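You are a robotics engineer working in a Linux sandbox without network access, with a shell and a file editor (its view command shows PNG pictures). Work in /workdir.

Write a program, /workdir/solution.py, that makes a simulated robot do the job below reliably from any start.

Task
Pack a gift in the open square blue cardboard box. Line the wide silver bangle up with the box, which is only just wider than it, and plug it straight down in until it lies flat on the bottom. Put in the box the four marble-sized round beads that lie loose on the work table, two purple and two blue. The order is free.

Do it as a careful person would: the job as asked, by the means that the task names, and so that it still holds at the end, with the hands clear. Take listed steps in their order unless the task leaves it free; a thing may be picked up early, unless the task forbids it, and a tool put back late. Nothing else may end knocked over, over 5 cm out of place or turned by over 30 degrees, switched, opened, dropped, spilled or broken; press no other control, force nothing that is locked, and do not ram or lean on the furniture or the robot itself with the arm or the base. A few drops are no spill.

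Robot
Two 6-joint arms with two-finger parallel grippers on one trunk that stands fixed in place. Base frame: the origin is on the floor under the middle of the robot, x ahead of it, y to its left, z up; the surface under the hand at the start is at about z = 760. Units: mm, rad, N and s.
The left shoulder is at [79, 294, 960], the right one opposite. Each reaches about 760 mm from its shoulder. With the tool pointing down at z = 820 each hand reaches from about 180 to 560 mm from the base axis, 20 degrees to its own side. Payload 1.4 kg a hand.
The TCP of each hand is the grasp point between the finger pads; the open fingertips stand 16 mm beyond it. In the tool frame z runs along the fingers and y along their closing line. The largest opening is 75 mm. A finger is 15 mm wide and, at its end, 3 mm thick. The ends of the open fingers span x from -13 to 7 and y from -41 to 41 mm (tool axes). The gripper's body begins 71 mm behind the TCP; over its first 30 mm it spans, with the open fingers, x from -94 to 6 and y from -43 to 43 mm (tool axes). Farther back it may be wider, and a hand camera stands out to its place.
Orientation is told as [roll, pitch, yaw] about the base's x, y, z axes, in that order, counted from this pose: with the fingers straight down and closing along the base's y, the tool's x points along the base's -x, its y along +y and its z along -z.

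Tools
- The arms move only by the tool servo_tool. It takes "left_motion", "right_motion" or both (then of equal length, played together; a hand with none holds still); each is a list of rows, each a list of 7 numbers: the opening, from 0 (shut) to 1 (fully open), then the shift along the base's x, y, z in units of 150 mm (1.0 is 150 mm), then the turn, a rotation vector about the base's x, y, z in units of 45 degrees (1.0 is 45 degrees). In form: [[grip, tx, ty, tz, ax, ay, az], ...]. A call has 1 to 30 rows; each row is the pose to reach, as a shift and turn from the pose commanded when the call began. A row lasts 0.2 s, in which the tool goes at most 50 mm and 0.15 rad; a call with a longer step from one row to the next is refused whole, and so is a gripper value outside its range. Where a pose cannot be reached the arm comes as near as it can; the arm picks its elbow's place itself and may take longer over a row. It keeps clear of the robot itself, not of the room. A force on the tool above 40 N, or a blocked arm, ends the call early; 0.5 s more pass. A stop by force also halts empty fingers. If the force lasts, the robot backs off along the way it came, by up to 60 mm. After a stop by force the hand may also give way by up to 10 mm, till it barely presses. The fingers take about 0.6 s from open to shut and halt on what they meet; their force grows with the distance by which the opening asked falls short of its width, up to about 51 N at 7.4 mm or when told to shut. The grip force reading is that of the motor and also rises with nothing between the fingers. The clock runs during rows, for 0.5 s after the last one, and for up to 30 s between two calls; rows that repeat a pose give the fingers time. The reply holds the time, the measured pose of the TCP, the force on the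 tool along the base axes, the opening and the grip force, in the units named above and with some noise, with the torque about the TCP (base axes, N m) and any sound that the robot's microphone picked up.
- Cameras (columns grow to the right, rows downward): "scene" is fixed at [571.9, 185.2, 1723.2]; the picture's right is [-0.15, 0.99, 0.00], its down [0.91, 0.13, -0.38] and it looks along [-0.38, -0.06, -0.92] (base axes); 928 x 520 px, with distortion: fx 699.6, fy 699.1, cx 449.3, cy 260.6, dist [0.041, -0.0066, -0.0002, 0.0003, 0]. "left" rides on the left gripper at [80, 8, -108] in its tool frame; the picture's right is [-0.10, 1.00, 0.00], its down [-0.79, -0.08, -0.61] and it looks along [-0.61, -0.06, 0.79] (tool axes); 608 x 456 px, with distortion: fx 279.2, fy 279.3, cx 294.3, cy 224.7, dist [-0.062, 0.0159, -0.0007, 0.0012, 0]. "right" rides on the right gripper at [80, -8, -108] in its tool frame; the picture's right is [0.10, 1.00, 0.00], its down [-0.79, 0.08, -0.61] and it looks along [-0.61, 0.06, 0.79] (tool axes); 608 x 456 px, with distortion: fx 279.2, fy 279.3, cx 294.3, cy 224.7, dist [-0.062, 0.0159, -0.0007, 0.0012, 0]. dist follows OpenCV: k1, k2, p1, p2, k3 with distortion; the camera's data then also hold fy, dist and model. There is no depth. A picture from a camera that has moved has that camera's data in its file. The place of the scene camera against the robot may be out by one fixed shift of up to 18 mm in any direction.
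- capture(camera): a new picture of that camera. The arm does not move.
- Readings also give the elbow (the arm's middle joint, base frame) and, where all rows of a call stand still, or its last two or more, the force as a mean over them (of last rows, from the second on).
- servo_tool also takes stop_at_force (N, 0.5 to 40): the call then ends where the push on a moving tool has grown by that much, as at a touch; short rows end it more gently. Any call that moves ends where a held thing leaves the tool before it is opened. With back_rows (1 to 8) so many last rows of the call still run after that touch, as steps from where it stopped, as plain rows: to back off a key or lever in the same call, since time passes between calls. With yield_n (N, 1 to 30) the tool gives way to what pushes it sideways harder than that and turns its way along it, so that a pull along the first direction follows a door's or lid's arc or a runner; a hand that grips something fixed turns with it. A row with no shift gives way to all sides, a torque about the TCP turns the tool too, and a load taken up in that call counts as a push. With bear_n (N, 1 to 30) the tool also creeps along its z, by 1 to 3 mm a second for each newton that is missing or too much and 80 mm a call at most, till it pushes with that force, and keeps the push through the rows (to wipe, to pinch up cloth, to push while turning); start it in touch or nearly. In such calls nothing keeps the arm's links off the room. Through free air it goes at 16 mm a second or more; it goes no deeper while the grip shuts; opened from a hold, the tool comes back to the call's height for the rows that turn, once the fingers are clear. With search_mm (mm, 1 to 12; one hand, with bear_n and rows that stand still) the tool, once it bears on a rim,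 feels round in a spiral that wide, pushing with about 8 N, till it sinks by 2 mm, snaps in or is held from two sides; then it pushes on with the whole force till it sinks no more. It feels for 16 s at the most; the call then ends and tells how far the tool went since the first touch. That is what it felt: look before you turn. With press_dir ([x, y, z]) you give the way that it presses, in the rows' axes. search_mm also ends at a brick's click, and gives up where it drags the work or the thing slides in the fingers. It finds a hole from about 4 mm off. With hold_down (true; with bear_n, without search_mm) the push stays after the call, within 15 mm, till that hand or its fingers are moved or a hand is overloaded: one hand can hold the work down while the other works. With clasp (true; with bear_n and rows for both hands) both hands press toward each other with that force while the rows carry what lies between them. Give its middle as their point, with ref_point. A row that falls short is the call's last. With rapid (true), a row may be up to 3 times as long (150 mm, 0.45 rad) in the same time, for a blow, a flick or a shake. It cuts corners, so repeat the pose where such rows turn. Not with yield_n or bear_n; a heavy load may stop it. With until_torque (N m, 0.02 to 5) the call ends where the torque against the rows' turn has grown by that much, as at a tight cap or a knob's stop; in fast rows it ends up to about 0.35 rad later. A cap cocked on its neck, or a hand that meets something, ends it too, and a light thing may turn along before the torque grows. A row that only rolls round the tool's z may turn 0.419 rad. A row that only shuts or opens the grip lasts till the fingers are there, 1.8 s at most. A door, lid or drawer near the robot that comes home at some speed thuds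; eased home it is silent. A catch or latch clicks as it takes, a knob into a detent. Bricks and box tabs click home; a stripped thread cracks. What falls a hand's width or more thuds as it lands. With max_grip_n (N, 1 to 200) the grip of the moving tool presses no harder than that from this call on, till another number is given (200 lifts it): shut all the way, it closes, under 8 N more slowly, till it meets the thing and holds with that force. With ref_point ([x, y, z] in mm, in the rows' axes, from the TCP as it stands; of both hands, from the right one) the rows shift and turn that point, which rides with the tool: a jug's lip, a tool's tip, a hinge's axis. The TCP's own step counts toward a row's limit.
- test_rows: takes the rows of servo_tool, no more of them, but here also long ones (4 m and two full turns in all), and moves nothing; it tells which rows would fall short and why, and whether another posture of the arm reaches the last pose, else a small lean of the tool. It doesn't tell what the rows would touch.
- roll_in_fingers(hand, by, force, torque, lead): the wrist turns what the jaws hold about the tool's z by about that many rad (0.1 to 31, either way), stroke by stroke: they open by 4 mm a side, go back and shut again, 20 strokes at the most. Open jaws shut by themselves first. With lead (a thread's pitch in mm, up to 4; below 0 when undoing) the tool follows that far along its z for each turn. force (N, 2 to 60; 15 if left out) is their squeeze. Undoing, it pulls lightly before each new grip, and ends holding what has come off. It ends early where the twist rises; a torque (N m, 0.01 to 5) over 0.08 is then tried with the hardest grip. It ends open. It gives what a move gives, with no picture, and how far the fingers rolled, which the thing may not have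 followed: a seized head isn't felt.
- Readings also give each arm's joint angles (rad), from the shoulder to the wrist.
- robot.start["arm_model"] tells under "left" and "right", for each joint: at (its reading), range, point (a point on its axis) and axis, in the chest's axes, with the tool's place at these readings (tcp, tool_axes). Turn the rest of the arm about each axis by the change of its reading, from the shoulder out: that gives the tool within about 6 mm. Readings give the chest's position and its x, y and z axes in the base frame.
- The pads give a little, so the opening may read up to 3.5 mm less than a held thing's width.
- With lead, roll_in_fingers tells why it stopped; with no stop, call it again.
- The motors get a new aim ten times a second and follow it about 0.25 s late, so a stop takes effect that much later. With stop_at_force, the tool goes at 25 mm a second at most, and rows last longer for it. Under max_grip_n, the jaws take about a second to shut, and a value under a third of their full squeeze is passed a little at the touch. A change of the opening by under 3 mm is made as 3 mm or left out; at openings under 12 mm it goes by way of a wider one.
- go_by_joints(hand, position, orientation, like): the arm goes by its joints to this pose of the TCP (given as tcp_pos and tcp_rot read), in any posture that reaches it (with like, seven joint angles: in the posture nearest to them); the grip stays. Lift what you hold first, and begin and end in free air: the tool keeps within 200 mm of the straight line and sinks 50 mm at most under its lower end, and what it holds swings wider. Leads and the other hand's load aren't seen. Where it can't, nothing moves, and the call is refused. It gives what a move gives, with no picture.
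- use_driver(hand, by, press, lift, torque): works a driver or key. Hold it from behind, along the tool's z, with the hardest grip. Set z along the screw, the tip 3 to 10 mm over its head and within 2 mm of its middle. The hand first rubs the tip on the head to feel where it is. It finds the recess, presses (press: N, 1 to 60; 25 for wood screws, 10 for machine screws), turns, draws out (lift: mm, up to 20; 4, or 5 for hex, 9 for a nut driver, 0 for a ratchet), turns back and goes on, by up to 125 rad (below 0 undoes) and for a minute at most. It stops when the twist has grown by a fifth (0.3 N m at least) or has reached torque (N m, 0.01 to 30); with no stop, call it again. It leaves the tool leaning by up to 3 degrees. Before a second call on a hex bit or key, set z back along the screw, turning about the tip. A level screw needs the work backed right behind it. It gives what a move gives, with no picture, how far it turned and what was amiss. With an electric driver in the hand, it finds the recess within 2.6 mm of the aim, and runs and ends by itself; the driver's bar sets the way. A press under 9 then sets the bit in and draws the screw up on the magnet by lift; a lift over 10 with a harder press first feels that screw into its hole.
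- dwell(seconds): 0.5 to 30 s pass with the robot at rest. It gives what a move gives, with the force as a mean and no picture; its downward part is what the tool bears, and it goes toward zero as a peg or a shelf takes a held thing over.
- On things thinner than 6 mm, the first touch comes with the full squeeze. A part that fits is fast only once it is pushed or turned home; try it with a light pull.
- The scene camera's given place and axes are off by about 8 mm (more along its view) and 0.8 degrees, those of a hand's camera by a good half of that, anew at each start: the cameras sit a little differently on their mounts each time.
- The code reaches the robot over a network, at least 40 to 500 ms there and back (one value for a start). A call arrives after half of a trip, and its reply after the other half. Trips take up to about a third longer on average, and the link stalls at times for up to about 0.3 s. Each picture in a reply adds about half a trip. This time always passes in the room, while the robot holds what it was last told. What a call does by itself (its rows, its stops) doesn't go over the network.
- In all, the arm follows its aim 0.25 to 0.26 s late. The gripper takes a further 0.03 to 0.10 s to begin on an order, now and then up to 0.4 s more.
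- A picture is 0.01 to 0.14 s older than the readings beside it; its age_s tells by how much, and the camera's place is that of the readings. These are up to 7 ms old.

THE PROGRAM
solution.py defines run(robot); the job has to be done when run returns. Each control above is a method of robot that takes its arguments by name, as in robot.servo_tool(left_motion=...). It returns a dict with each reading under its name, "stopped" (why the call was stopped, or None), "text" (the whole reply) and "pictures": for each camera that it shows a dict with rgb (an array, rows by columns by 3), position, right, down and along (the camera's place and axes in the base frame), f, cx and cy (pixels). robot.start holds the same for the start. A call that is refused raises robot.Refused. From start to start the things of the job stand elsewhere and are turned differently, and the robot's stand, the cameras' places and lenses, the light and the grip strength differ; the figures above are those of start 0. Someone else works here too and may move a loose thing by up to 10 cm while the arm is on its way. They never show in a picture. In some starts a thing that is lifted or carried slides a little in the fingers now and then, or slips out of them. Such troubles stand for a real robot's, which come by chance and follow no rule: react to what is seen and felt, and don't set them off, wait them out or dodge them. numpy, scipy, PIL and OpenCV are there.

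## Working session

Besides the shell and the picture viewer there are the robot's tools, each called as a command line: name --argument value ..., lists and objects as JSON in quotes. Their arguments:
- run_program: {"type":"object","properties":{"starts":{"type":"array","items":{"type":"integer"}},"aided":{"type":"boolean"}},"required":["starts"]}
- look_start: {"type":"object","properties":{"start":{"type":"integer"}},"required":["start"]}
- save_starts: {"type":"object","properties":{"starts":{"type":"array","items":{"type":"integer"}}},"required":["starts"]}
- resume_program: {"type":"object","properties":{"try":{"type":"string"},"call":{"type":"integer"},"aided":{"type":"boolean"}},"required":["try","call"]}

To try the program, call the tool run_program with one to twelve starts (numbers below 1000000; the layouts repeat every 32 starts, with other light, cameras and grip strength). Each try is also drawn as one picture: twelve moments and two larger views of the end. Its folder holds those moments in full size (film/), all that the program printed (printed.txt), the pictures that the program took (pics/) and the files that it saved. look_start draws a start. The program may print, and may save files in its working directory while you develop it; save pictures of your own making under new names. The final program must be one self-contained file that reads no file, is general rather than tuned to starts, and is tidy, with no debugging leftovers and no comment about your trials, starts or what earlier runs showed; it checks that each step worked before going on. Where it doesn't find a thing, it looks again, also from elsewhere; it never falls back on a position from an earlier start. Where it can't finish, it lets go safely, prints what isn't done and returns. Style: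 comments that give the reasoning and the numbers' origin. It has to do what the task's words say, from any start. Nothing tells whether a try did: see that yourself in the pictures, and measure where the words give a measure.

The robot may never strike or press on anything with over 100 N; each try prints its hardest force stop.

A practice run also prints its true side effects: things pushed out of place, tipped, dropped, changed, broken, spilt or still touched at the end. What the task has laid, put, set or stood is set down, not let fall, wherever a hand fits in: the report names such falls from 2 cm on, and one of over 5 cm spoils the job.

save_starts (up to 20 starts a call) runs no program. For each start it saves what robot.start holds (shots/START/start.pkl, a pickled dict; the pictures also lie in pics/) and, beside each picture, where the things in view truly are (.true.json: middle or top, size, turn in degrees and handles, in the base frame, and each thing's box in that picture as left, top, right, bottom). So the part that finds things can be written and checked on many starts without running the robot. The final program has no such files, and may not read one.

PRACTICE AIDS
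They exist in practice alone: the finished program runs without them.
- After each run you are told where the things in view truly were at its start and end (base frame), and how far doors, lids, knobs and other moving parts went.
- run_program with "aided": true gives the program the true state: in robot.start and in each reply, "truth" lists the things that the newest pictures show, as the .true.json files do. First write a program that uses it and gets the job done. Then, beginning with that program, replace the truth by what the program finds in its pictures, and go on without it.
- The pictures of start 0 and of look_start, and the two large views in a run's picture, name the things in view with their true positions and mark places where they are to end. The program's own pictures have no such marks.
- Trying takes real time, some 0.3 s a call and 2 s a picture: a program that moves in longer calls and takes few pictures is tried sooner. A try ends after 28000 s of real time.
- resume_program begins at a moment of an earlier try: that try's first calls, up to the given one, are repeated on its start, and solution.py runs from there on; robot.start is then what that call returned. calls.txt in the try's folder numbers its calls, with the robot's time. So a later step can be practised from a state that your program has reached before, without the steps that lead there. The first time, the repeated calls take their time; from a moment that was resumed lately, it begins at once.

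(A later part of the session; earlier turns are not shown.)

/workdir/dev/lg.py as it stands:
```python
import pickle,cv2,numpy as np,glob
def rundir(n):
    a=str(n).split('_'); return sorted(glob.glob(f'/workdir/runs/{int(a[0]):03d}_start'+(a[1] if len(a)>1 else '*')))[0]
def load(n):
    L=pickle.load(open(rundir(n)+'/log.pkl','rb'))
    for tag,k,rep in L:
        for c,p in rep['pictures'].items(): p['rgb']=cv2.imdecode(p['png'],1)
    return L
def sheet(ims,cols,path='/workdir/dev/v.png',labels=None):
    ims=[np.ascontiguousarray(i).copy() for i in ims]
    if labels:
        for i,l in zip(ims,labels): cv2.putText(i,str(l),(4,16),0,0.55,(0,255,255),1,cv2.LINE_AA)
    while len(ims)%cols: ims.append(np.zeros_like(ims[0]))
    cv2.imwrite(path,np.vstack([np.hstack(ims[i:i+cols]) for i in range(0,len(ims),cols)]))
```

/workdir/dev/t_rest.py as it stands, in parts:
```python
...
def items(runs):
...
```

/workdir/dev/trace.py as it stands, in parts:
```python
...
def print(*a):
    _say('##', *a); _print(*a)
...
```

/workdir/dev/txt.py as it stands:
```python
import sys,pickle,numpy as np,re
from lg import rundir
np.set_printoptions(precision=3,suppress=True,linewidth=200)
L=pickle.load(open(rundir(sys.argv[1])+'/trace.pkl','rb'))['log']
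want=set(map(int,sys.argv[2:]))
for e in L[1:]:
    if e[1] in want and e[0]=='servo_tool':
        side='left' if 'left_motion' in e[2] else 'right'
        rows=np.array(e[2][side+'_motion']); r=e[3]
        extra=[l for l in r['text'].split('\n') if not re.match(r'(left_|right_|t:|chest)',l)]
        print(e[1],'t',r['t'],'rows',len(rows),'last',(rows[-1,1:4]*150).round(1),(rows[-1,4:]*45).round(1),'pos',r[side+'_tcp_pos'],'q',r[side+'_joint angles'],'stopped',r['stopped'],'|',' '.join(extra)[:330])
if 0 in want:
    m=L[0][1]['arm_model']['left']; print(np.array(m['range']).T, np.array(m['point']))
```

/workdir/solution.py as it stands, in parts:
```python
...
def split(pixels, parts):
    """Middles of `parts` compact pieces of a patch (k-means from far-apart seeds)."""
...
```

```bash
cd /workdir; cat dev/p4_job.py | head -380
```

```text
# --------------------------------------------------------------------------------------- job

HOVER = 55.0                 # over a thing for the first look: safe even if the readings are 20 mm off
CARRY = 45.0                 # a carried thing's underside: over the box's walls, but too low for a hard fall
PARK = np.array([CLEAR_X_ABOVE, 515.0, 950.0])   # the left hand's; out of the scene camera's way
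MOVED_AT_MOST = 140.0        # someone may move a thing by 100 mm, and the cameras may disagree by 40
# A lean of 10 to 15 degrees puts the fingertips right under the soft wrist joint, and suits the
# fingers' shape and the camera; more of it lengthens the reach.
TILTS = np.array([10, 15, 5, 20, 0, 25, 30, 35]) * DEG
SWERVES = np.array([0, 25, -25, 50, -50, 75, -75, 100, -100]) * DEG
BEAD_OPENING, INSIDE_OPENING = 34.0, 26.0
GRIP_DEPTH = 12.0            # how far the tips reach into the bangle
DIP = 14 * DEG               # lowers the bangle's leading edge by 6 mm where it meets a corner's walls
PLUG_FORCE = 32.0            # push fits take up to 25 N, and friction adds some to the reading

# What a hand holds: its kind, a bead's middle or that of the bangle's top, the bangle's axis (both
# in tool axes), the opening that it was gripped at, and whether it has been down in the box's mouth.
Load = namedtuple("Load", "kind point axis width in_mouth", defaults=[False])


def tilt_of(axes):
    return np.arccos(np.clip(-axes[2, 2], -1, 1))


def level(vector):
    return unit(vector * [1, 1, 0])


def righted(axes, axis):
    """Tool axes, turned so that `axis`, which leans by up to 30 degrees, comes upright."""
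    return turn(np.cross(axis, UP)) @ axes


def pinch_point(axes, x, depth):
    """The point between the fingers, at `x` in tool axes, that is `depth` over their tips."""
    return np.array([x, 0.0, TIP_Z + (depth + (TIP_X - x) * axes[2, 0]) / axes[2, 2]])


def bead_pinch(axes):
    """Where a bead's middle is to be when the tips rest on the table."""
    return pinch_point(axes, 0.0, BEAD_RADIUS)


def bangle_pinch(axes):
    """Where the middle of the bangle's top is to be, so that both edges of each finger's back
    meet its wall.  That follows from the fingers' shape: x = -2.5 upright, +0.5 at 25 degrees."""
    return pinch_point(axes, -2.5 + 3.0 * tilt_of(axes) / (25 * DEG), GRIP_DEPTH)


def finger_points(width):
    """Points on the edges of the fingers' last 40 mm, in tool axes."""
    return np.vstack([finger_section(width, side, z) for side in (-1, 1) for z in range(16, -25, -4)])


def stances(arm, place, tilts=TILTS, swerves=SWERVES):
    """Tool axes, best first, with which an arm can work at a place on the table and over it."""
    for swerve in swerves:
        for tilt in tilts:
            axes = hand_axes(arm.bearing(place) + swerve, tilt)
            high, low = (np.r_[place[:2], TABLE_Z + height] for height in (75, 10))
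            if arm.can_reach(high, axes) and arm.can_reach(low, axes) and arm.is_clear(low, axes):
                yield axes


class Job:
    """Keeps a rough map of the things and does one step at a time, each from a fresh look."""

    def __init__(self, robot):
        self.robot = robot
        self.arms = [Arm(robot, "left"), Arm(robot, "right")]
        self.arm = None                      # the arm at work; the map is as that arm sees things
        self.load = None
        self.origin = None                   # where to put it back, and with which tool axes
        self.box, self.bangle, self.beads = None, None, []
        self.scene = None                    # the last survey's picture, until something goes wrong
        self.shoved = np.zeros(3)            # the sum of the ways that the box was shoved
        self.seated = False
        self.packed = []                     # the beads last seen in the box, from its middle
        self.chosen = []                     # the arm and the place of this step, once they are chosen
        self.failed = []                     # the choices that ended in a setback

    # ---- finding things

    def survey(self):
        self.park()
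        self.scene = View(self.robot.capture(camera="scene")["pictures"]["scene"])
        if not self.notes_box(self.scene, DEG, 10.0):
            self.sweep(self.notes_box, "the box")
        if not self.seated:
            self.notes_bangle(self.scene, 0.45, np.inf)
        self.notes_beads(self.scene)

    def notes_box(self, view, tilt_spread=4 * DEG, height_spread=15.0):
        box = find_box(view, tilt_spread, height_spread, 0.5)
        if box is not None:
            self.box = box
            self.note_packed(view)
        return box is not None

    def note_packed(self, view):
        self.packed = [bead - self.box.place for bead in find_packed(view, self.box)]

    def notes_bangle(self, view, least_score=0.38, within=350.0):
        ring = find_bangle(view, least_score, view.place, within)
        # One that lies flat is at least 25 mm off, even at a corner.
        self.bangle = ring.place if ring and not in_box(self.box, ring.place, 22.0) else None
        return self.bangle is not None

    def notes_beads(self, view):
        # Cameras disagree by up to 30 mm, so what lies in the box is best judged within one picture.
        box = find_box(view, 4 * DEG, 15.0, 0.5) or self.box
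        self.beads = [bead for bead in find_beads(view) if not in_box(box, bead)]
        return bool(self.beads)

    def sweep(self, notes, name):
        """Looks over the table with the hands' cameras until `notes(view)` finds its thing."""
        for arm, outward in zip(self.arms, (1, -1)):
            self.park(but=arm)
            self.rise(arm, HOVER + BEAD_RADIUS)
            for radius, bearing in ((400, 40), (400, 12), (400, -16), (400, -44), (260, -44), (260, 0), (260, 40)):
                axes = hand_axes(outward * bearing * DEG, 0.0)
                place = np.r_[arm.chain.pivots[0, :2] - radius * axes[:2, 0], TABLE_Z + 150]
                if arm.is_clear(place, axes):
                    arm.go(place, axes, within=12.0)
                    if notes(arm.look()):
                        return
        raise Missing(f"{name} can't be found")

    def see_box(self, view, lifted_by=np.inf):
        """Measures the box in a picture of the working hand, and levels that arm by it, unless it
        is tipped or `lifted_by` so much.  Half of its outline has to do: the bangle hides the rest."""
        arm = self.arm
        spread = (1.5 if arm.levelled else 5.0) * DEG
        expected = np.r_[self.box.place[:2], arm.table_at_box]
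        box = fit_box(view, expected, self.box.axes, spread, 6.0, 0.55) if arm.levelled else None
        # Up to half of the outline also fits a box that has been moved, so a poor fit gets a rival.
        if box is None or box.seen < 0.75:
            box = max(filter(None, (box, find_box(view, spread, 15.0, 0.55))), key=lambda fit: fit.seen, default=None)
        if box is None or np.arccos(box.axes[2, 2]) > 3 * spread or box.place[2] > expected[2] + lifted_by:
            return False
        self.box = arm.level_by(box)
        return True

    def look_at_box(self):
        """From 90 mm up with open fingers; from farther back if the box is out of reach."""
        arm = self.arm
        self.rise(arm, HOVER + BEAD_RADIUS)
        arm.set_opening(OPENING)
        back = level(arm.chain.pivots[0] - self.box.place)
        for distance, height in ((0, 90), (40, 90), (80, 110), (120, 130), (170, 130)):
            place = self.box.place + back * distance + UP * height
            poses = (hand_axes(arm.bearing(place), tilt) for tilt in TILTS[:6])
            axes = next((axes for axes in poses if arm.can_reach(place, axes)), None)
            if axes is not None:
                arm.go(place, axes)
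                if self.see_box(arm.look()):
                    view = arm.view()
                    self.note_packed(view)
                    return view
        raise Setback(f"the {arm.side} hand doesn't see the box")

    def look_into_box(self):
        """With the arm at work, or else the nearer one."""
        if self.arm is None:
            return self.take_over(min(self.arms, key=lambda arm: gap(arm.chain.pivots[0], self.box.place)))
        return self.look_at_box()

    # ---- moving about

    def rise(self, arm, height):
        """Straight up to at least this height; close to the robot's body also away from it."""
        place = np.maximum(arm.place, [CLEAR_X_ABOVE, -np.inf, arm.table + height])
        if np.linalg.norm(place - arm.place) > 5:
            arm.go(place, arm.axes, 80.0, 6.0)

    def park(self, but=None):
        self.arm = None
        for arm, outward in zip(self.arms, (1, -1)):
            place = PARK * [1, outward, 1]
            if arm is not but and gap(arm.place, place) > 30:
                self.rise(arm, HOVER + BEAD_RADIUS)
                arm.go(place, hand_axes(outward * 50 * DEG, 0.0), within=12.0)

    def take_over(self, arm):
        """Brings an arm to work, and shifts the map by how differently it sees the box."""
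        self.park(but=arm)
        self.arm, before = arm, self.box.place
        if not arm.levelled:
            self.look_at_box()
        view = self.look_at_box()
        if gap(before, self.box.place) < 45:
            for place in self.beads + ([] if self.bangle is None else [self.bangle]):
                place += self.box.place - before
        return view

    def room(self, points, but=None):
        """The least distance from these points to the box and the loose beads, but for one."""
        half = np.array([BOX_HALF, BOX_HALF, BOX_HEIGHT / 2])
        outside = np.abs((points - self.box.place) @ self.box.axes - UP * half[2]) - half
        distances = [np.linalg.norm(np.maximum(outside, 0), axis=1) + np.minimum(outside.max(1), 0)]
        distances += [np.linalg.norm(points - bead, axis=1) - BEAD_RADIUS for bead in self.beads if bead is not but]
        return np.min(distances)

    def stance_at(self, arm, place, tilts=TILTS):
        """The best way to get fingers and camera to a loose thing, or None."""
        best, most = None, -np.inf
        for axes in stances(arm, place, tilts):
            camera = arm.mount[0]
            points = np.vstack([finger_points(BEAD_OPENING), np.linspace(camera, bead_pinch(axes), 20)[:-2],
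                                camera + 25 * np.vstack([np.eye(3), -np.eye(3)])])
            room = min(self.room((points - bead_pinch(axes)) @ axes.T + place, place), 6.0)
            if room > most:
                best, most = axes, room
                if room == 6.0:
                    break
        return best

    def stances_in_box(self, arm):
        """Leans of over 25 degrees show too little of the box's inside: they are the last resort."""
        upright = any(True for each in self.arms for _ in stances(each, self.box.place, TILTS[:6], SWERVES[:1]))
        return stances(arm, self.box.place, TILTS[:6] if upright else TILTS, SWERVES[:1])

    def plan(self, arms, places, same_tilt):
        """Chooses an arm and a thing.  Returns them, the stance there, and the stance at the box,
        which is None if that arm can only hand the thing on to the other."""
        def effort(option):
            # What has failed twice goes last.  Up to 500 mm either arm works with ease, and a
            # change of arms isn't worth its time.
            arm, place, hands_on = option
            failures = sum(each is arm and gap(where, place) < 35 for each, where in self.failed)
            reach = max(gap(arm.chain.pivots[0], end) for end in (place, place if hands_on else self.box.place))
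            return failures // 2, hands_on, max(reach, 500.0), arm is not self.arm, reach

        for arm, place, hands_on in sorted(product(arms, places, (False, True)), key=effort):
            for at_box in [None] if hands_on else islice(self.stances_in_box(arm), None if same_tilt else 1):
                axes = self.stance_at(arm, place, [tilt_of(at_box)] if same_tilt and not hands_on else TILTS)
                if axes is not None:
                    self.chosen = [(arm, place)]
                    return arm, place, axes, at_box
        raise Setback("neither arm reaches what is left")

    def choose(self, places, same_tilt):
        """Brings the best arm to work, and plans again with what that arm has seen."""
        arm = self.plan(self.arms, places, same_tilt)[0]
        if arm is not self.arm:
            self.take_over(arm)
        return self.plan([arm], places, same_tilt)[1:]

    def free_spot(self, axes):
        """A bare place on the table that both arms reach with ease, and tool axes for the working
        arm to put its load there, which it holds level with `axes`."""
        def merit(spot):
            disc = np.vstack([circle(spot, UP, radius, 24) for radius in (0, 20, 40, 55)])
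            bare = is_plain(self.scene.sample(self.scene.pixel(disc), self.scene.tint)).mean()
            reach = max(gap(spot, arm.chain.pivots[0]) for arm in self.arms)
            return min(self.room(disc), 25.0) + 100 * bare - 0.1 * reach

        spots = [np.array([x, y, TABLE_Z]) for x in range(320, 461, 14) for y in range(-140, 141, 14)]
        for spot in sorted(spots, key=merit, reverse=True):
            for there in stances(self.arm, spot, [min(tilt_of(axes), 30 * DEG)], SWERVES[:1]):
                return spot, there
        raise Setback(f"the {self.arm.side} arm reaches no free place")

    # ---- holding things

    def check_hold(self):
        if abs(self.arm.width - self.load.width) > 7:
            kind, self.load = self.load.kind, None
            raise Setback(f"the {kind} has left the fingers")

    def underside(self, axes):
        """From the TCP to the middle of the load's underside.  The fingers taper, so they spread by
        1 mm for each 2 mm that the bangle slides down them."""
        if self.load.kind == "bead":
            return axes @ self.load.point - UP * BEAD_RADIUS
        slide = 2 * max(self.arm.width - self.load.width - 0.3, 0.0)
        return axes @ (self.load.point - self.load.axis * (BANGLE_HEIGHT + slide))

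    def load_place(self):
        return self.arm.place + self.underside(self.arm.axes)

    def over(self, place, rise, axes):
        """Where the TCP has to be for the load's underside to be `rise` over a place."""
        return place + UP * rise - self.underside(axes)

    def carry(self, place, rise, axes, speed=100.0, within=5.0):
        self.arm.go(self.over(place, rise, axes), axes, speed, within)
        self.check_hold()

    def let_go(self):
        """A bead is let go little by little and by 2 mm a side only: fingers that snap open
        overshoot, and would kick its neighbours and the light box."""
        arm, load, self.load = self.arm, self.load, None
        steps = [-2.5, -2.5, 1.0, 1.0, 4.5] if load.kind == "bead" else [-16.0]
        arm.set_opening(*(load.width + step for step in steps))
        self.rise(arm, HOVER + BEAD_RADIUS)

    def put_down(self, spot, axes):
        """Sets the load down on the bare table."""
        spot = np.r_[spot[:2], self.arm.table]
        self.carry(spot, CARRY, axes)
        self.carry(spot, 12.0, axes, 60.0)
        self.arm.touch_down(self.over(spot, 0.0, axes), axes)
        self.let_go()

    def put_aside(self, axes):
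        """Puts the load where either arm can take it anew."""
        self.put_down(*self.free_spot(axes))
        self.scene = None

    # ---- the bangle

    def see_bangle(self, near, within, least_score):
        ring = find_bangle(self.arm.look(), least_score, near, within)
        if ring is None:
            raise Setback("the bangle isn't where it was seen")
        return ring.place

    def bangle_on_table(self, near):
        """Once the table has been touched its height is known, so one picture places the bangle."""
        start = np.r_[near[:2], self.arm.table + BANGLE_HEIGHT]
        starts = [(start + step * level(self.arm.axes[:, 0]), UP) for step in (0, -4, 4)]
        ring = best_rim(self.arm.look(), starts, 0.7 * DEG, (6.0, 6.0, 0.3))
        if ring is None:
            raise Setback("the bangle isn't round the fingers")
        return ring.place

    def spread(self):
        """Grips the bangle from inside, which leaves the gripping faces 44 to 52 mm apart."""
        self.arm.set_opening(OPENING, max_grip_n=200.0)
        if not 40 < self.arm.width < 58:
            self.arm.set_opening(INSIDE_OPENING)
            raise Setback("the fingers didn't catch the bangle")

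    def take_bangle(self, axes):
        """Takes it from inside: the box leaves no room for fingers outside it, and a grip on one
        wall alone would push it in askew.  Returns False if it has been moved meanwhile."""
        arm, pinch = self.arm, bangle_pinch(axes)
        arm.set_opening(OPENING)
        arm.go(self.bangle + UP * HOVER - axes @ pinch, axes)
        before, self.bangle = self.bangle, self.see_bangle(self.bangle, MOVED_AT_MOST, 0.3)
        if gap(before, self.bangle) > 30:
            return False
        arm.table = self.bangle[2] - BANGLE_HEIGHT
        arm.go(self.bangle + UP * 25 - axes @ pinch, axes, 60.0)
        top = self.see_bangle(self.bangle, 25.0, 0.25)
        arm.set_opening(INSIDE_OPENING)
        arm.move(top - axes @ pinch, axes, 60.0)
        arm.table = arm.touch_down(top - UP * (BANGLE_HEIGHT - GRIP_DEPTH) - axes @ pinch, axes)
        top = self.bangle_on_table(top)
        # Tips that rub on the table while they spread would drag the hand aside.
        for _ in range(3):
            arm.go(top - axes @ pinch, axes, 30.0, np.inf)
            top = self.bangle_on_table(top)
            if np.abs((top - arm.point(pinch)) @ arm.axes).max() < 2.5:
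                break
        self.spread()
        top = self.bangle_on_table(top - arm.axes[:, 1] * ((top - arm.place) @ arm.axes[:, 1]))
        self.load = Load("bangle", arm.axes.T @ (top - arm.place), arm.axes.T @ UP, arm.width)
        self.origin, self.bangle = (top, axes), None
        self.carry(top, CARRY - BANGLE_HEIGHT, axes, 60.0)
        return True

    def look_past_bangle(self):
        """A picture in which the held bangle is marked as covering what lies behind it."""
        view, axis = self.arm.look(), self.arm.axes @ self.load.axis
        bottom = circle(self.load_place(), axis, BANGLE_RIM, 24)
        top = bottom + axis * BANGLE_HEIGHT
        for i in range(24):
            view.cover(np.array([top[i], top[i - 1], bottom[i], bottom[i - 1]]), 5)
        return view

    def from_mouth(self):
        """Where the middle of the load's underside is from that of the box's mouth."""
        return self.load_place() - self.box.place - UP * BOX_HEIGHT

    def corner(self, axes):
        """The level way to a corner of the box, and tool axes that dip the bangle toward it.
        A way across the arm is best: mainly its first joint moves then, so the height holds.
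        Each try shifts the box by about 15 mm, so a second one goes back the other way."""
```

```bash
cd /workdir; cat dev/p4_job.py | tail -n +381
```

```text
        outward = level(self.box.place - self.arm.chain.pivots[0])
        ways = level(BOX_CORNERS[:4] @ self.box.axes.T)
        for way in sorted(ways, key=lambda way: abs(way @ outward + 0.01) + 0.1 * way @ self.shoved):
            dipped = turn(np.cross(UP, way) * DIP) @ axes
            if self.arm.can_reach(self.over(self.box.place, BOX_HEIGHT + 10, dipped), dipped):
                return way, dipped
        raise Setback("the arm can't dip the bangle into the box")

    def dip(self, way, axes):
        """Lowers the bangle's leading edge into the box, 4 mm short of the corner's walls.  Its
        middle stays 2 mm over the mouth, so it doesn't stick yet."""
        aim, height = -4.0 * way, 20
        for _ in range(8):
            speed, within = (100.0, 5.0) if height == 20 else (40.0, np.inf)
            self.carry(self.box.place + aim, BOX_HEIGHT + height, axes, speed, within)
            if height == 2 or self.from_mouth()[2] < 8:
                self.load = self.load._replace(in_mouth=True)
            if not self.see_box(self.look_past_bangle(), lifted_by=8.0):
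                raise Setback("the box isn't seen on the table under the bangle")
            offset = self.from_mouth()
            miss = gap(offset, aim)
            if miss < 3.5 and -1 < offset[2] < 3.5:
                return
            height = 20 if miss > 10 else 12 if miss > 3 or offset[2] > 16 else 2
        raise Setback("the bangle can't be lined up with the box")

    def shove(self, way, axes):
        """Leans the dipped edge against both walls of the corner, so that the light box slides a
        few mm into line.  Returns False if the edge rode over the walls instead."""
        for _ in range(2):
            before = self.box.place
            self.arm.move(self.over(before + 8.0 * way, BOX_HEIGHT + 2, axes), axes, 20.0)
            self.check_hold()
            # The box may be tipped now, so it must not serve as a level.
            box = fit_box(self.look_past_bangle(), before + 4.0 * way, self.box.axes, 1.5 * DEG, 3.0, 0.5)
            if box is None:
                break
            self.box = box
            offset = self.from_mouth()
            if offset @ way > 4.5:
                return False
            if (box.place - before) @ way > 2 and abs(offset @ np.cross(UP, way)) < 2.5:
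                break
        return True

    def level_off(self, way, dipped, axes):
        """Levels the bangle in the box's mouth, where the fit holds it about 3 mm down.  The arm
        strays by 5 mm on such a turn, so all the while it bears down and leans into the corner."""
        start, swing = self.load_place(), turn_vector(axes @ dipped.T)
        end = np.r_[start[:2], self.box.place[2] + BOX_HEIGHT - 4] + 10.0 * way
        course = []
        for row in range(1, 23):
            leaning, levelled = min(row / 7, 1.0), np.clip((row - 7) / 13, 0.0, 1.0)
            now = turn(swing * levelled) @ dipped
            course.append((self.over(start + leaning * (end - start), 0.0, now), now, 8.0 * leaning))
        self.arm.steer(course)

    def plug_bangle(self, axes):
        """The box is about 1 mm a side wider than the bangle, the arm hits a place to 2 or 3 mm,
        and a bangle that lands on the rim sticks there.  So it is lined up by touch, with one
        edge dipped into a corner, and only then levelled and pushed straight down."""
        for _ in range(3):
            way, dipped = self.corner(axes)
            self.dip(way, dipped)
            self.shoved += way
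            if self.shove(way, dipped):
                self.level_off(way, dipped, axes)
                self.push_home(axes)
                return
            self.carry(self.load_place(), 15.0, dipped, 40.0)
        raise Setback("the bangle doesn't find the box's mouth")

    def push_home(self, axes):
        self.check_hold()
        self.arm.press(self.from_mouth()[2] + BOX_HEIGHT - BOX_FLOOR, axes, PLUG_FORCE)
        self.let_go()

    def levelling(self):
        """Tool axes near the present ones that hold the bangle level."""
        return righted(self.arm.axes, self.arm.axes @ self.load.axis)

    def lift_off(self):
        """Lifts the bangle straight off the box.  If the light box comes along, the fit already
        holds, so the bangle is pushed home instead.  Returns whether it is still in the hand."""
        arm, self.load = self.arm, self.load._replace(in_mouth=False)
        self.carry(np.r_[self.load_place()[:2], arm.table_at_box], CARRY, arm.axes, 40.0)
        if not self.see_box(self.look_past_bangle(), lifted_by=10.0):
            self.push_home(self.levelling())
        return self.load is not None

    def is_sunk(self, ring, height, lean):
        """Whether the bangle is in the box, within these limits of lying flat on its bottom."""
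        offset = ring.place - self.box.place - UP * (BOX_FLOOR + BANGLE_HEIGHT)
        return ring.seen > 0.6 and np.hypot(*offset[:2]) < 6 and offset[2] < height and ring.axis[2] > np.cos(lean)

    def grip_at_box(self, ring):
        """Grips a bangle that may lean, with the closing line along its level diameter, so that
        it sits in the fingers as a flat one does."""
        def misfit(axes):
            up = righted(axes, ring.axis)[2]
            return max(abs(up[1]) + 0.5 * abs(up[0] + np.sin(12 * DEG)), 0.08)

        def place(height):
            return ring.place + ring.axis * height - axes @ bangle_pinch(righted(axes, ring.axis))

        arm = self.arm
        axes = min(stances(arm, ring.place), key=misfit, default=None)
        if axes is None:
            raise Setback(f"the {arm.side} arm doesn't reach the bangle")
        for height, opening in ((45.0, OPENING), (25.0, INSIDE_OPENING)):
            arm.set_opening(opening)
            arm.go(place(height), axes, 60.0)
            # From here it may be seen almost edge-on; then the earlier look has to do.
            again = find_bangle_at_box(arm.look(), self.box)
            if again and gap(again.place, ring.place) < 20:
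                ring = again
        self.origin = self.free_spot(righted(axes, ring.axis))
        arm.go(place(0.0), axes, 40.0, np.inf)
        point, axis = arm.axes.T @ (ring.place - arm.place) * [1, 0, 1], arm.axes.T @ ring.axis
        self.spread()
        self.load = Load("bangle", point, axis, arm.width, gap(ring.place, self.box.place) < 15)

    def right_bangle(self, ring):
        """A bangle that only stands too high is pushed home.  One that leans on the rim would jam
        under a push, so it is put back on the table for a new start."""
        self.grip_at_box(ring)
        if self.is_sunk(ring, 12.0, 8 * DEG):
            self.push_home(self.levelling())
        else:
            self.back_off()

    def bangle_step(self):
        """Does the next thing for the bangle.  Returns True once it lies on the box's bottom."""
        if self.bangle is None:
            # Only a bangle that has been in the hand can be in or on the box.
            ring = None if self.origin is None else find_bangle_at_box(self.look_into_box(), self.box)
            # A picture tells its height to about 1 mm and its lean to about 2 degrees.
            self.seated = ring is not None and self.is_sunk(ring, 2.2, 3.5 * DEG)
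            if ring is None:
                self.sweep(self.notes_bangle, "the bangle")
            elif not self.seated:
                self.right_bangle(ring)
            return self.seated
        _, axes, at_box = self.choose([self.bangle], same_tilt=True)
        if self.take_bangle(axes):
            if at_box is None:
                self.put_aside(axes)
            else:
                self.plug_bangle(at_box)
        return False

    # ---- the beads

    def see_bead(self, near, within):
        """The loose bead nearest to a place.  The fingers may hide most of its outline."""
        view = self.arm.look()
        for has_colour, reach in ((is_shaded_bead_coloured, min(within, 30.0)), (is_bead_coloured, within)):
            beads = find_beads(view, 0.3, has_colour)
            seen = [bead for bead in beads if gap(bead, near) < reach and not in_box(self.box, bead)]
            if seen:
                return min(seen, key=lambda bead: gap(bead, near))
        raise Setback("a bead isn't where it was seen")

    def take_bead(self, place, axes):
        """Takes it with the tips on the table.  Returns False if it has been moved meanwhile."""
        arm, pinch = self.arm, bead_pinch(axes)
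        arm.set_opening(BEAD_OPENING, max_grip_n=200.0)
        arm.go(place + UP * HOVER - axes @ pinch, axes)
        bead = self.see_bead(place, MOVED_AT_MOST)
        self.beads = [other for other in self.beads if other is not place and gap(other, bead) > 2 * BEAD_RADIUS]
        if gap(bead, place) > 30:
            self.beads.append(bead)
            return False
        arm.go(bead + UP * 24 - axes @ pinch, axes, 60.0)
        bead = self.see_bead(bead, 12.0)
        # The tips skid by chance as they land.  The pads reach 7 mm beyond the aim, so 5 mm off still holds.
        for tolerance in (3.0, 3.5, 4.0, 5.0):
            arm.move(bead + UP * 8 - axes @ pinch, axes, 60.0)
            arm.table = arm.touch_down(bead - axes @ pinch, axes)
            bead = self.see_bead(bead, 25.0)
            if gap(bead, arm.point(pinch)) < tolerance:
                break
        else:
            raise Setback("the fingers don't get round the bead")
        point = arm.axes.T @ (bead - arm.place) * [1, 0, 1]
        arm.set_opening(0.0, max_grip_n=20.0)
        # The pads give by up to 3.5 mm.
        if not 11 < arm.width < 19:
            arm.set_opening(BEAD_OPENING)
            raise Setback("the fingers missed the bead")
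        self.load, self.origin = Load("bead", point, None, arm.width), (bead, axes)
        self.carry(bead, CARRY - BEAD_RADIUS, axes, 80.0, 6.0)
        return True

    def see_box_under_bead(self):
        view, bead = self.arm.look(), self.arm.point(self.load.point)
        view.cover(circle(bead, unit(bead - view.place), BEAD_RADIUS, 16), 6)
        if not self.see_box(view):
            raise Setback("the box isn't to be seen under the bead")
        return view

    def best_spot(self, others, axes):
        """Where on the box's floor, from its middle, bead and fingers keep clear of the bangle and
        best clear of the other beads; of equal places the outermost, which leaves room for the next."""
        middle = self.box.place + UP * (BOX_FLOOR + BEAD_RADIUS)
        fingers = (finger_points(self.load.width + 4) - self.load.point) @ axes.T
        low = fingers[fingers[:, 2] < BANGLE_HEIGHT - BEAD_RADIUS + 2]

        def merit(offset):
            wall = BANGLE_INNER - np.linalg.norm((low + offset)[:, :2], axis=1).max()
            spot = middle + offset
            room = [gap(spot, other) - 2 * BEAD_RADIUS for other in others]
            room += [np.linalg.norm(spot + fingers - other, axis=1).min() - BEAD_RADIUS for other in others]
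            return min(room + [8.0]) + 0.1 * np.linalg.norm(offset) + 3 * min(wall - 3, 0)

        return max((np.array([x, y, 0.0]) for x in range(-16, 17, 2) for y in range(-16, 17, 2)), key=merit)

    def lower_bead(self, axes):
        """Lowers the bead inside the bangle until it touches.  Returns how far over the floor that is."""
        for _ in range(3):
            aimed = self.box.place
            self.carry(aimed, CARRY, axes)
            view = self.see_box_under_bead()
            if gap(aimed, self.box.place) < 15:
                break
        hidden = [bead for bead in (self.box.place + each for each in self.packed) if not view.shows(view.pixel(bead))]
        spot = self.best_spot(find_packed(view, self.box) + hidden, axes)
        for _ in range(3):
            self.carry(self.box.place + spot, BOX_HEIGHT + 4, axes, 60.0)
            self.see_box_under_bead()
            if gap(self.from_mouth(), spot) < 4:
                break
        self.arm.touch_down(self.over(self.box.place + spot, BOX_FLOOR, axes), axes)
        self.check_hold()
        return self.from_mouth()[2] + BOX_HEIGHT - BOX_FLOOR

    def set_bead(self, axes):
        """Sets the bead down on the box's floor.  Where it or a finger lands on another bead, that
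        one rolls aside, and the next try is planned from a new picture."""
        for _ in range(5):
            if self.lower_bead(axes) < 6.0 and gap(self.load_place(), self.box.place) < BANGLE_INNER - BEAD_RADIUS:
                before = len(self.packed)
                self.let_go()
                self.look_at_box()
                if len(self.packed) <= before:
                    raise Setback("the hand's camera doesn't see one more bead in the box")
                return
            self.carry(np.r_[self.load_place()[:2], self.box.place[2]], CARRY, axes, 60.0, 8.0)
        raise Setback("the bead doesn't get down to the box's floor")

    def bead_step(self):
        """Does the next thing for the beads.  Returns True once all are seen in the box."""
        for look in (self.survey, self.look_into_box, lambda: self.sweep(self.notes_beads, "a bead")):
            if not self.beads and len(self.packed) < BEAD_COUNT:
                look()
        if len(self.packed) == BEAD_COUNT:
            return True
        place, axes, at_box = self.choose(self.beads, same_tilt=False)
        if self.take_bead(place, axes):
            if at_box is None:
                self.put_aside(axes)
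            else:
                self.set_bead(at_box)
        return False

    # ---- the whole

    def back_off(self):
        """Frees the hand: the load goes back on the table."""
        self.scene = None
        if self.load is None:
            return
        self.check_hold()
        if self.load.in_mouth and not self.lift_off():
            return
        self.carry(np.r_[self.load_place()[:2], self.arm.table], CARRY, self.arm.axes, 60.0)
        self.put_down(*self.origin)

    def work(self, step, most):
        """Repeats a step until it reports that its part is done, `most` times at most."""
        for _ in range(most):
            self.chosen = []
            try:
                if self.load is not None:
                    self.back_off()
                if self.scene is None:
                    self.survey()
                if step():
                    return
            except Missing as missing:
                print(missing)
                return
            except Setback as setback:
                print(setback)
                self.failed += self.chosen
                self.scene = None

    def put_down_here(self):
        if self.load is not None:
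            self.put_down(self.load_place(), self.arm.axes)

    def finish(self):
        for last in (self.back_off, self.put_down_here, self.park):
            try:
                last()
            except Setback as setback:
                print(setback)
        if not self.seated:
            print("Not done: the bangle isn't seen on the bottom of the box.")
        if len(self.packed) < BEAD_COUNT:
            print(f"Not done: only {len(self.packed)} of the {BEAD_COUNT} beads are seen in the box.")


def run(robot):
    job = Job(robot)
    # The bangle goes first, as a bead might come to lie under its edge.  Each thing takes one
    # step, or two if it changes hands, and a last one checks; the rest is room for setbacks.
    job.work(job.bangle_step, 12)
    job.work(job.bead_step, 30)
    job.finish()
```

```bash
cd /workdir; cat dev/show.py; python3 dev/show.py 40_160 157 159 167 -r -n 3; python3 dev/txt.py 40_160 160 161 162 163 164 165 166 | cut -c1-600; ls runs/040_start160 runs/040_start160/film
```

```text
"""show.py run n1 n2 ... [-r raw] [-z zoom x0 y0 x1 y1]: pictures with overlays"""
import sys,pickle,glob
from lg import sheet,rundir
exec(open('/workdir/dev/p1_head.py').read()+open('/workdir/dev/p2_vision.py').read())
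def views(run):
    d=rundir(run); T=pickle.load(open(d+'/trace.pkl','rb')); out={}
    F=dict(zip([e[1] for e in T['log'] if e[0]=='capture'],sorted(glob.glob(d+'/pics/*.png'),key=lambda f:int(f.split('/')[-1].split('_')[0]))[3:]))
    for v in T['views']:
        if v['n']==0: continue
        v['file']=F[v['n']]
        if v['n'] in out: v['before']=out[v['n']]
        out[v['n']]=v
    return out,T['log']
def picture(v): return dict(v['pic'],rgb=cv2.imread(v['file'])[...,::-1].copy())
def make(v,cover=True):
    w=View(picture(v),v['place'],v['axes'],v['table'])
    if cover: w.covered=cv2.imdecode(v['covered'],0)
    return w
def draw(w,found,crop=None,z=1.,cover=False,gamma=.7):
    x0,y0,x1,y1=crop or (0,0,*w.size)
    im=(255*(w.image[...,::-1]/255)**gamma).astype(np.uint8)
    if cover: im[cv2.morphologyEx(w.covered,cv2.MORPH_GRADIENT,np.ones((2,2)))>0]=(255,255,0)
    im=cv2.resize(np.ascontiguousarray(im[y0:y1,x0:x1]),None,fx=z,fy=z,interpolation=cv2.INTER_CUBIC)
    def dots(uv,c):
        for q in (uv-[x0,y0]+.5)*z-.5:
            if np.abs(q).max()<5000: cv2.circle(im,tuple(np.round(q*16).astype(int)),12,c,-1,cv2.LINE_AA,4)
    for k,x in found:
        if k=='Box': dots(box_outline(w,x[0],x[1])[1][::3],(0,0,255))
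        if k=='Ring': dots(w.pixel(circle(x[0],x[1],BANGLE_RIM,60)),(0,255,0))
        if k=='Bead': dots(w.pixel(circle(x[1],unit(x[1]-w.place),8,16)),(0,255,255))
    return im
if __name__=='__main__':
    a=sys.argv[1:]; raw='-r' in a; cov='-c' in a; a=[x for x in a if x not in('-r','-c')]; crop=None; z=1.; cols=None
    if '-n' in a: i=a.index('-n'); cols=int(a[i+1]); a=a[:i]+a[i+2:]
    if '-z' in a: i=a.index('-z'); z=float(a[i+1]); crop=tuple(map(int,a[i+2:i+6])); a=a[:i]
    V,_=views(a[0]); ns=list(map(int,a[1:]))
    ims=[draw(make(V[n]),[] if raw else V[n]['found'],crop,z,cov) for n in ns]
    H,W=max(i.shape[0] for i in ims),max(i.shape[1] for i in ims)
    ims=[cv2.copyMakeBorder(i,0,H-i.shape[0],0,W-i.shape[1],0) for i in ims]
    sheet(ims,cols or min(len(ims),max(1,1700//W)),labels=ns)
160 t 192.1 rows 7 last [ -2.9  -4.6 -37.1] [-0.8  0.5 -0. ] pos [301.1, 102.3, 782.9] q [1.021, 0.998, 0.0, 1.119, 0.897, 1.543, 0.002] stopped None | right joints allow a turn about the tool's z of: [2.094, -2.094]
161 t 193.7 rows 5 last [ 1.9 -1.3 -8. ] [-0.   0.  -0.3] pos [301.9, 102.1, 782.7] q [1.019, 1.0, 0.0, 1.117, 0.899, 1.545, 0.005] stopped None | right joints allow a turn about the tool's z of: [2.094, -2.094]
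162 t 194.5 rows 1 last [ 0.6  3.4 23. ] [ 0.9 -0.4  0.2] pos [302.3, 101.9, 784.0] q [1.018, 0.998, 0.0, 1.115, 0.902, 1.543, 0.005] stopped None | right joints allow a turn about the tool's z of: [2.094, -2.094]
163 t 196.7 rows 5 last [0. 0. 0.] [0. 0. 0.] pos [301.9, 101.8, 784.0] q [1.018, 0.998, 0.0, 1.114, 0.904, 1.541, 0.005] stopped None | right joints allow a turn about the tool's z of: [2.094, -2.094]
164 t 198.3 rows 5 last [ 0.9  1.8 48. ] [ 0.7 -0.3 -0. ] pos [301.2, 100.5, 820.9] q [1.018, 0.956, 0.0, 1.044, 1.025, 1.541, 0.003] stopped None | right joints allow a turn about the tool's z of: [2.094, -2.094]
165 t 199.6 rows 1 last [0. 0. 0.] [0. 0. 0.] pos [302.1, 102.0, 823.1] q [1.018, 0.949, 0.0, 1.047, 1.019, 1.541, 0.003] stopped None | right joints allow a turn about the tool's z of: [2.094, -2.094]
166 t 200.6 rows 2 last [-2.7 -4.7 28.1] [-0.2 -0.2  0.9] pos [299.2, 96.8, 849.5] q [1.019, 0.906, 0.0, 1.021, 1.094, 1.545, 0.0] stopped None | right joints allow a turn about the tool's z of: [2.094, -2.094]
runs/040_start160:
calls.txt
film
film.png
pics
printed.txt
solution.py
trace.pkl
trace.txt

runs/040_start160/film:
00_0s.png
01_14s.png
02_26s.png
03_51s.png
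04_68s.png
05_82s.png
06_100s.png
07_114s.png
08_135s.png
09_162s.png
10_180s.png
11_207s.png
```

View /workdir/dev/v.png

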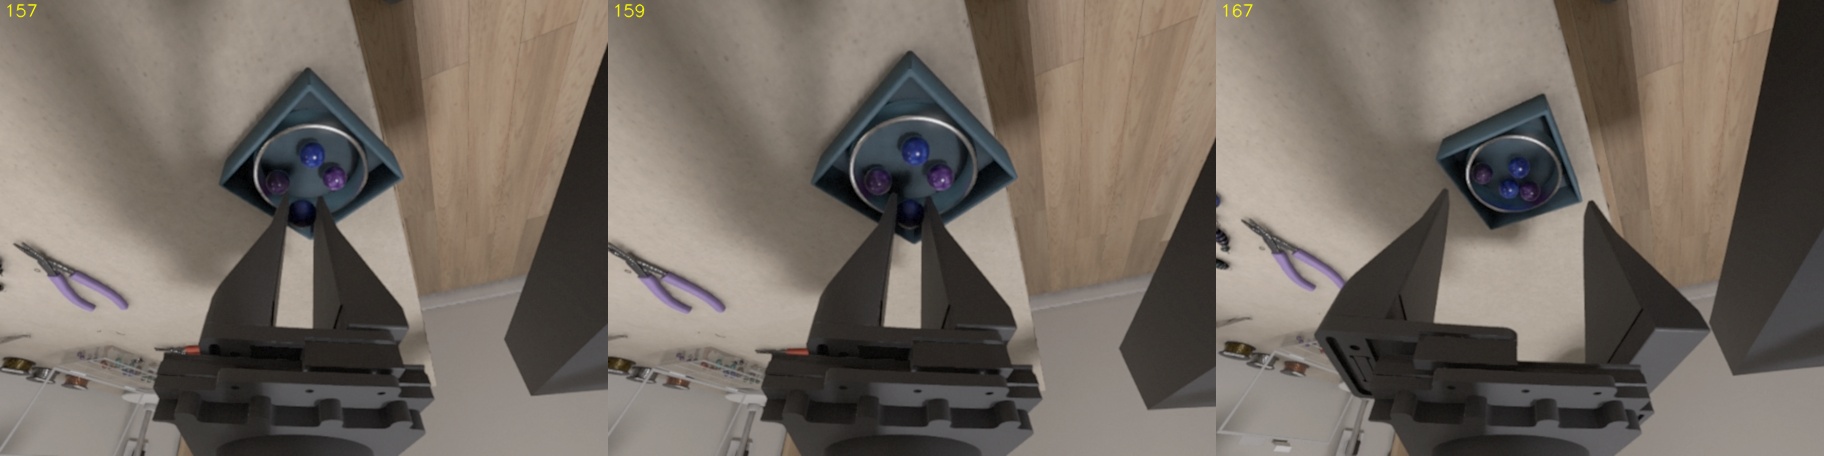

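```bash
cd /workdir; tail -15 runs/040_start160/calls.txt | cut -c1-200; cat dev/trace.py; python3 - <<'E'
import pickle
T=pickle.load(open('/workdir/runs/040_start160/trace.pkl','rb'))
for e in T['log']:
    if 160<=e[1]<=166: print(e[0],e[1],{k:(v if not isinstance(v,list) else [[round(x,3) for x in r] for r in v]) for k,v in e[2].items()})
E
```

```text
154 182.4 s servo_tool
155 184.0 s servo_tool
156 188.5 s servo_tool
157 188.6 s capture
158 189.9 s servo_tool
159 190.0 s capture
160 192.1 s servo_tool
161 193.7 s servo_tool
162 194.5 s servo_tool
163 196.7 s servo_tool
164 198.3 s servo_tool
165 199.6 s servo_tool
166 200.6 s servo_tool
167 200.7 s capture
168 206.6 s servo_tool


# ---- dev tracing
import pickle as _pk, time as _tm
np.set_printoptions(precision=1, suppress=True, linewidth=200)
_LOG = []
_OUT = []
def _say(*a):
    _OUT.append(' '.join(str(x) for x in a))
_print = print
def print(*a):
    _say('##', *a); _print(*a)
class _Robot:
    def __init__(s, r):
        s._r = r; s.start = r.start; s.Refused = r.Refused; s.n = 0; s.last = r.start; s.truth = None
        _LOG.append(('start', _pack(r.start)))
    def __getattr__(s, name):
        def call(**k):
            rep = getattr(s._r, name)(**k); s.n += 1
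            if name != 'test_rows': _LOG.append((name, s.n, {a: b for a, b in k.items()}, _pack(rep)))
            if name == 'servo_tool': s.last = rep
            if name == 'test_rows': _say(f'[{s.n}] test', rep['text'][:150])
            if name == 'capture':
                _say(f'[{s.n}] capture', k['camera']); rep['pictures'][k['camera']]['n'] = s.n; s.truth = rep.get('truth')
            return rep
        return call
def _pack(rep):
    rep = dict(rep)
    rep['pictures'] = {c: {k: v for k, v in p.items() if k != 'rgb'} for c, p in rep.get('pictures', {}).items()}
    return rep
_VIEWS = []
_vinit = View.__init__
def _view_init(s, picture, *a, **k):
    _vinit(s, picture, *a, **k); s.n = picture.get('n', 0); s.pic = {k: v for k, v in picture.items() if k != 'rgb'}; s.found = []; s.info = {}
    _VIEWS.append(s)
    for v in _VIEWS[:-6]:
        if v.size[0] < 700: v.image = v.light = v.tint = None
View.__init__ = _view_init
def _wrap(name):
    f = globals()[name]
    def g(view, *a, **k):
        t = _tm.process_time(); _wrap.depth += 1
        try: r = f(view, *a, **k)
        finally: _wrap.depth -= 1
        if _wrap.depth == 0:
            for x in (r if isinstance(r, list) else [r]):
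                if x is not None: view.found.append(('Bead', (x, x, 1)) if isinstance(x, np.ndarray) else (type(x).__name__, tuple(x)))
            def d(x):
                if x is None: return 'None'
                if isinstance(x, Box): return f'Box {x.place} yaw {np.degrees(np.arctan2(x.axes[1,0],x.axes[0,0]))%90:.1f} lean {x.axes[:2,2]/DEG} {x.seen:.2f}'
                if isinstance(x, Ring): return f'Ring {x.place} lean {x.axis[:2]/DEG} {x.seen:.2f}'
                return f'Bead {x}'
            _say(f'     {name}', ' | '.join(d(x) for x in (r if isinstance(r, list) else [r])), f'({_tm.process_time()-t:.1f}s)')
        return r
    globals()[name] = g
_wrap.depth = 0
for _n in ('fit_box', 'find_box', 'fit_rim', 'best_rim', 'find_bangle', 'find_beads', 'find_packed', 'find_bangle_at_box'): _wrap(_n)
_aview = Arm.view
def _arm_view(s):
    v = _aview(s); v.info = dict(side=s.side, place=s.place, axes=s.axes, width=s.width, mount=s.mount, lean=s.lean, joints=s.joints); return v
Arm.view = _arm_view
_move, _open = Arm.move, Arm.set_opening
def _arm_move(s, place, axes, speed, **k):
    d = place - s.place; r = _move(s, place, axes, speed, **k); L = s.robot.last
    _say(f'[{s.robot.n}] t={L["t"]:.0f} {s.side[0]} to', place, 'rpy', Rotation.from_matrix(axes @ TOOL_DOWN).as_euler('xyz') / DEG, 'd', d, 'err', s.place - place, turn_vector(s.axes @ axes.T) / DEG, 'F', L[s.side + '_force'], 'w', s.width, (r or '')[:200], L.get('sound', ''))
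    return r
def _arm_open(s, *openings, **k):
    opening = openings[-1]
    if opening == s.opening: return
    p = s.place; _open(s, *openings, **k); L = s.robot.last
    _say(f'[{s.robot.n}] t={L["t"]:.0f} {s.side[0]} opening {opening:.0f} -> {s.width} force', L[s.side + '_grasp_force'], 'moved', s.place - p, 'F', L[s.side + '_force'], L['stopped'] or '', L.get('sound', ''))
Arm.move, Arm.set_opening = _arm_move, _arm_open
_follow = Arm.follow
def _arm_follow(s, commands, **k):
    import sys
    p, A = s.place, s.axes; r = _follow(s, commands, **k); L = s.robot.last
    if sys._getframe(1).f_code.co_name == 'press' or sys._getframe(2).f_code.co_name == 'level_off':
        _say(f'[{s.robot.n}] t={L["t"]:.0f} {s.side[0]} press moved', s.place - p, 'turned', turn_vector(s.axes @ A.T) / DEG, 'F', L[s.side + '_force'], L[s.side + '_ft_torque'], 'w', s.width, (r or '')[:200], L.get('sound', ''))
    return r
Arm.follow = _arm_follow
_run = run
def run(robot):
    try: _run(_Robot(robot))
    except Exception:
        import traceback; _say(traceback.format_exc()); _print(traceback.format_exc()[-600:])
    finally:
        open('trace.txt', 'w').write('\n'.join(_OUT) + '\n')
        _pk.dump(dict(log=_LOG, views=[dict(n=v.n, pic=v.pic, place=v.place, axes=v.axes, table=v.table, found=v.found, info=v.info, covered=cv2.imencode('.png', v.covered)[1]) for v in _VIEWS if v.found or v.info or v.size[0] > 700]), open('trace.pkl', 'wb'))Traceback (most recent call last):
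  File "<stdin>", line 4, in <module>
TypeError: '<=' not supported between instances of 'int' and 'dict'
```

```bash
cd /workdir; python3 - <<'E'
import pickle
T=pickle.load(open('/workdir/runs/040_start160/trace.pkl','rb'))
calls=[(e[1],e[2]) for e in T['log'][1:] if 160<=e[1]<=166]
src='''
CALLS=%r
def show(robot,n):
    r=robot.capture(camera="right")
    print(n,[ (t["name"].split()[-1][:4],[round(x) for x in t["centre"]],t.get("turn"),t.get("tilt")) for t in r["truth"] if "centre" in t and any(w in t["name"] for w in ("gift","box","bead","bangle")) and abs(t["centre"][0]-290)<70 and abs(t["centre"][1]-90)<70])
def run(robot):
    show(robot,159)
    for n,k in CALLS:
        r=robot.servo_tool(**k); print(n,r["right_tcp_pos"],r["right_width"],r["right_force"])
        show(robot,n)
''' % calls
open('solution.py','w').write(src)
E
```

```text
(no output)
```

resume_program --try "040_start160" --call 159 --aided true

```text
start 160: the program ran to its end; ended at 202 s after 15 calls; force stops 0; side effects: none; picture: runs/041_start160/film.png
truly, at the start (base frame, mm): silver bangle middle [436.0, 153.0, 769.0], turned 56.0 degrees; gift box middle [299.0, 93.0, 773.0], turned -158.0 degrees; large amethyst bead middle [273.0, -19.0, 768.0], turned 113.0 degrees; large amethyst bead middle [311.0, 436.0, 768.0], turned -63.0 degrees; large lapis bead middle [455.0, -203.0, 768.0], turned 22.0 degrees; large lapis bead middle [425.0, -38.0, 768.0], turned -152.0 degrees; chain-nose pliers middle [580.0, 147.0, 764.0], turned -90.0 degrees; round pendant blank middle [566.0, -32.0, 761.0], turned -90.0 degrees; flat-nose pliers middle [607.0, 373.0, 764.0], turned -18.0 degrees; chain-nose pliers handle middle [616.0, 155.0, 764.0],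 turned to -0.0 degrees (shut 17.0, open 0.0); peacock pendant middle [588.0, 47.0, 766.0], turned -90.0 degrees; flat-nose pliers handle middle [610.0, 408.0, 764.0], turned to -0.0 degrees (shut 17.0, open 0.0); stone bead link middle [609.0, 63.0, 764.0], turned 90.0 degrees; stone bead link middle [609.0, 32.0, 764.0], turned -90.0 degrees; wire-wrapped silk bead middle [633.0, 84.0, 765.0], turned -128.0 degrees; round-nose pliers handle middle [589.0, -215.0, 764.0], turned to -0.0 degrees (shut 17.0, open 0.0)
truly, at the end (base frame, mm): silver bangle middle [307.0, 127.0, 773.0], turned 28.0 degrees; gift box middle [307.0, 127.0, 773.0], turned -164.0 degrees; large amethyst bead middle [330.0, 131.0, 772.0], turned -180.0 degrees; large amethyst bead middle [298.0, 148.0, 772.0], turned 120.0 degrees; large lapis bead middle [313.0, 142.0, 772.0], turned -178.0 degrees; large lapis bead middle [304.0, 120.0, 772.0], turned -175.0 degrees; chain-nose pliers middle [580.0, 147.0, 764.0], turned -90.0 degrees; peacock pendant middle [588.0, 47.0, 766.0], turned -90.0 degrees; round pendant blank middle [566.0, -32.0, 761.0], turned -90.0 degrees; stone bead link middle [609.0, 63.0, 764.0], turned 90.0 degrees; stone bead link middle [609.0, 32.0, 764.0], turned -90.0 degrees; chain-nose pliers handle middle [616.0, 155.0, 764.0], turned to -0.0 degrees (shut 17.0, open 0.0); wire-wrapped silk bead middle [633.0, 84.0, 765.0], turned -128.0 degrees; wire-wrapped silk bead middle [626.0, 6.0, 765.0], turned -91.0 degrees; stone bead link middle [653.0, 100.0, 764.0], turned 45.0 degrees; stone bead link middle [639.0, -18.0, 764.0], turned 174.0 degrees
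truly, parts that move: chain-nose pliers handle turns from 17 (shut) to 0 (open) degrees: -0 at the start, -0 to -0 on the way, -0 at the end; flat-nose pliers handle turns from 17 (shut) to 0 (open) degrees: -0 at the start, -0 to -0 on the way, -0 at the end; round-nose pliers handle turns from 17 (shut) to 0 (open) degrees: -0 at the start, -0 to -0 on the way, -0 at the end; kitchen scale tare button slides from 0 (shut) to 2 (open) mm: -0 at the start, -0 to -0 on the way, -0 at the end
159 [('bang', [298, 107, 773], None, 0), ('box', [298, 107, 773], None, 0), ('bead', [321, 110, 772], None, 87), ('bead', [286, 121, 772], None, 40), ('bead', [304, 118, 798], None, 1), ('bead', [293, 99, 772], None, 29)]
160 [301.6, 102.7, 783.1] 15.0 [-1.3, -1.6, 5.7]
160 [('bang', [298, 107, 773], None, 0), ('box', [298, 107, 773], None, 0), ('bead', [321, 110, 772], None, 86), ('bead', [282, 124, 772], None, 61), ('bead', [302, 116, 772], None, 1), ('bead', [293, 99, 772], None, 29)]
161 [303.3, 101.9, 782.4] 15.0 [-3.8, -5.9, 6.9]
161 [('bang', [298, 107, 773], None, 0), ('box', [298, 107, 773], None, 0), ('bead', [321, 110, 772], None, 86), ('bead', [282, 125, 772], None, 61), ('bead', [302, 116, 772], None, 1), ('bead', [293, 99, 772], None, 29)]
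162 [300.7, 101.4, 783.5] 15.0 [-4.0, -7.3, 0.5]
162 [('bang', [298, 107, 773], None, 0), ('box', [298, 107, 773], None, 0), ('bead', [321, 110, 772], None, 86), ('bead', [282, 125, 772], None, 61), ('bead', [302, 115, 772], None, 1), ('bead', [293, 99, 772], None, 29)]
163 [302.2, 102.0, 784.8] 18.0 [-2.3, -3.3, 0.0]
163 [('bang', [307, 127, 773], None, 0), ('box', [307, 127, 773], None, 0), ('bead', [330, 131, 772], None, 151), ('bead', [298, 148, 772], None, 129), ('bead', [313, 142, 772], None, 86), ('bead', [304, 120, 772], None, 69)]
164 [301.5, 100.5, 820.7] 18.0 [1.7, 0.6, -2.3]
164 [('bang', [307, 127, 773], None, 0), ('box', [307, 127, 773], None, 0), ('bead', [330, 131, 772], None, 151), ('bead', [298, 148, 772], None, 129), ('bead', [313, 142, 772], None, 86), ('bead', [304, 120, 772], None, 69)]
165 [302.6, 101.0, 824.3] 75.0 [2.3, 4.0, -1.0]
165 [('bang', [307, 127, 773], None, 0), ('box', [307, 127, 773], None, 0), ('bead', [330, 131, 772], None, 151), ('bead', [298, 148, 772], None, 129), ('bead', [313, 142, 772], None, 86), ('bead', [304, 120, 772], None, 69)]
166 [300.3, 96.5, 849.8] 75.0 [0.9, 1.1, -2.1]
166 [('bang', [307, 127, 773], None, 0), ('box', [307, 127, 773], None, 0), ('bead', [330, 131, 772], None, 151), ('bead', [298, 148, 772], None, 129), ('bead', [313, 142, 772], None, 86), ('bead', [304, 120, 772], None, 69)]
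```

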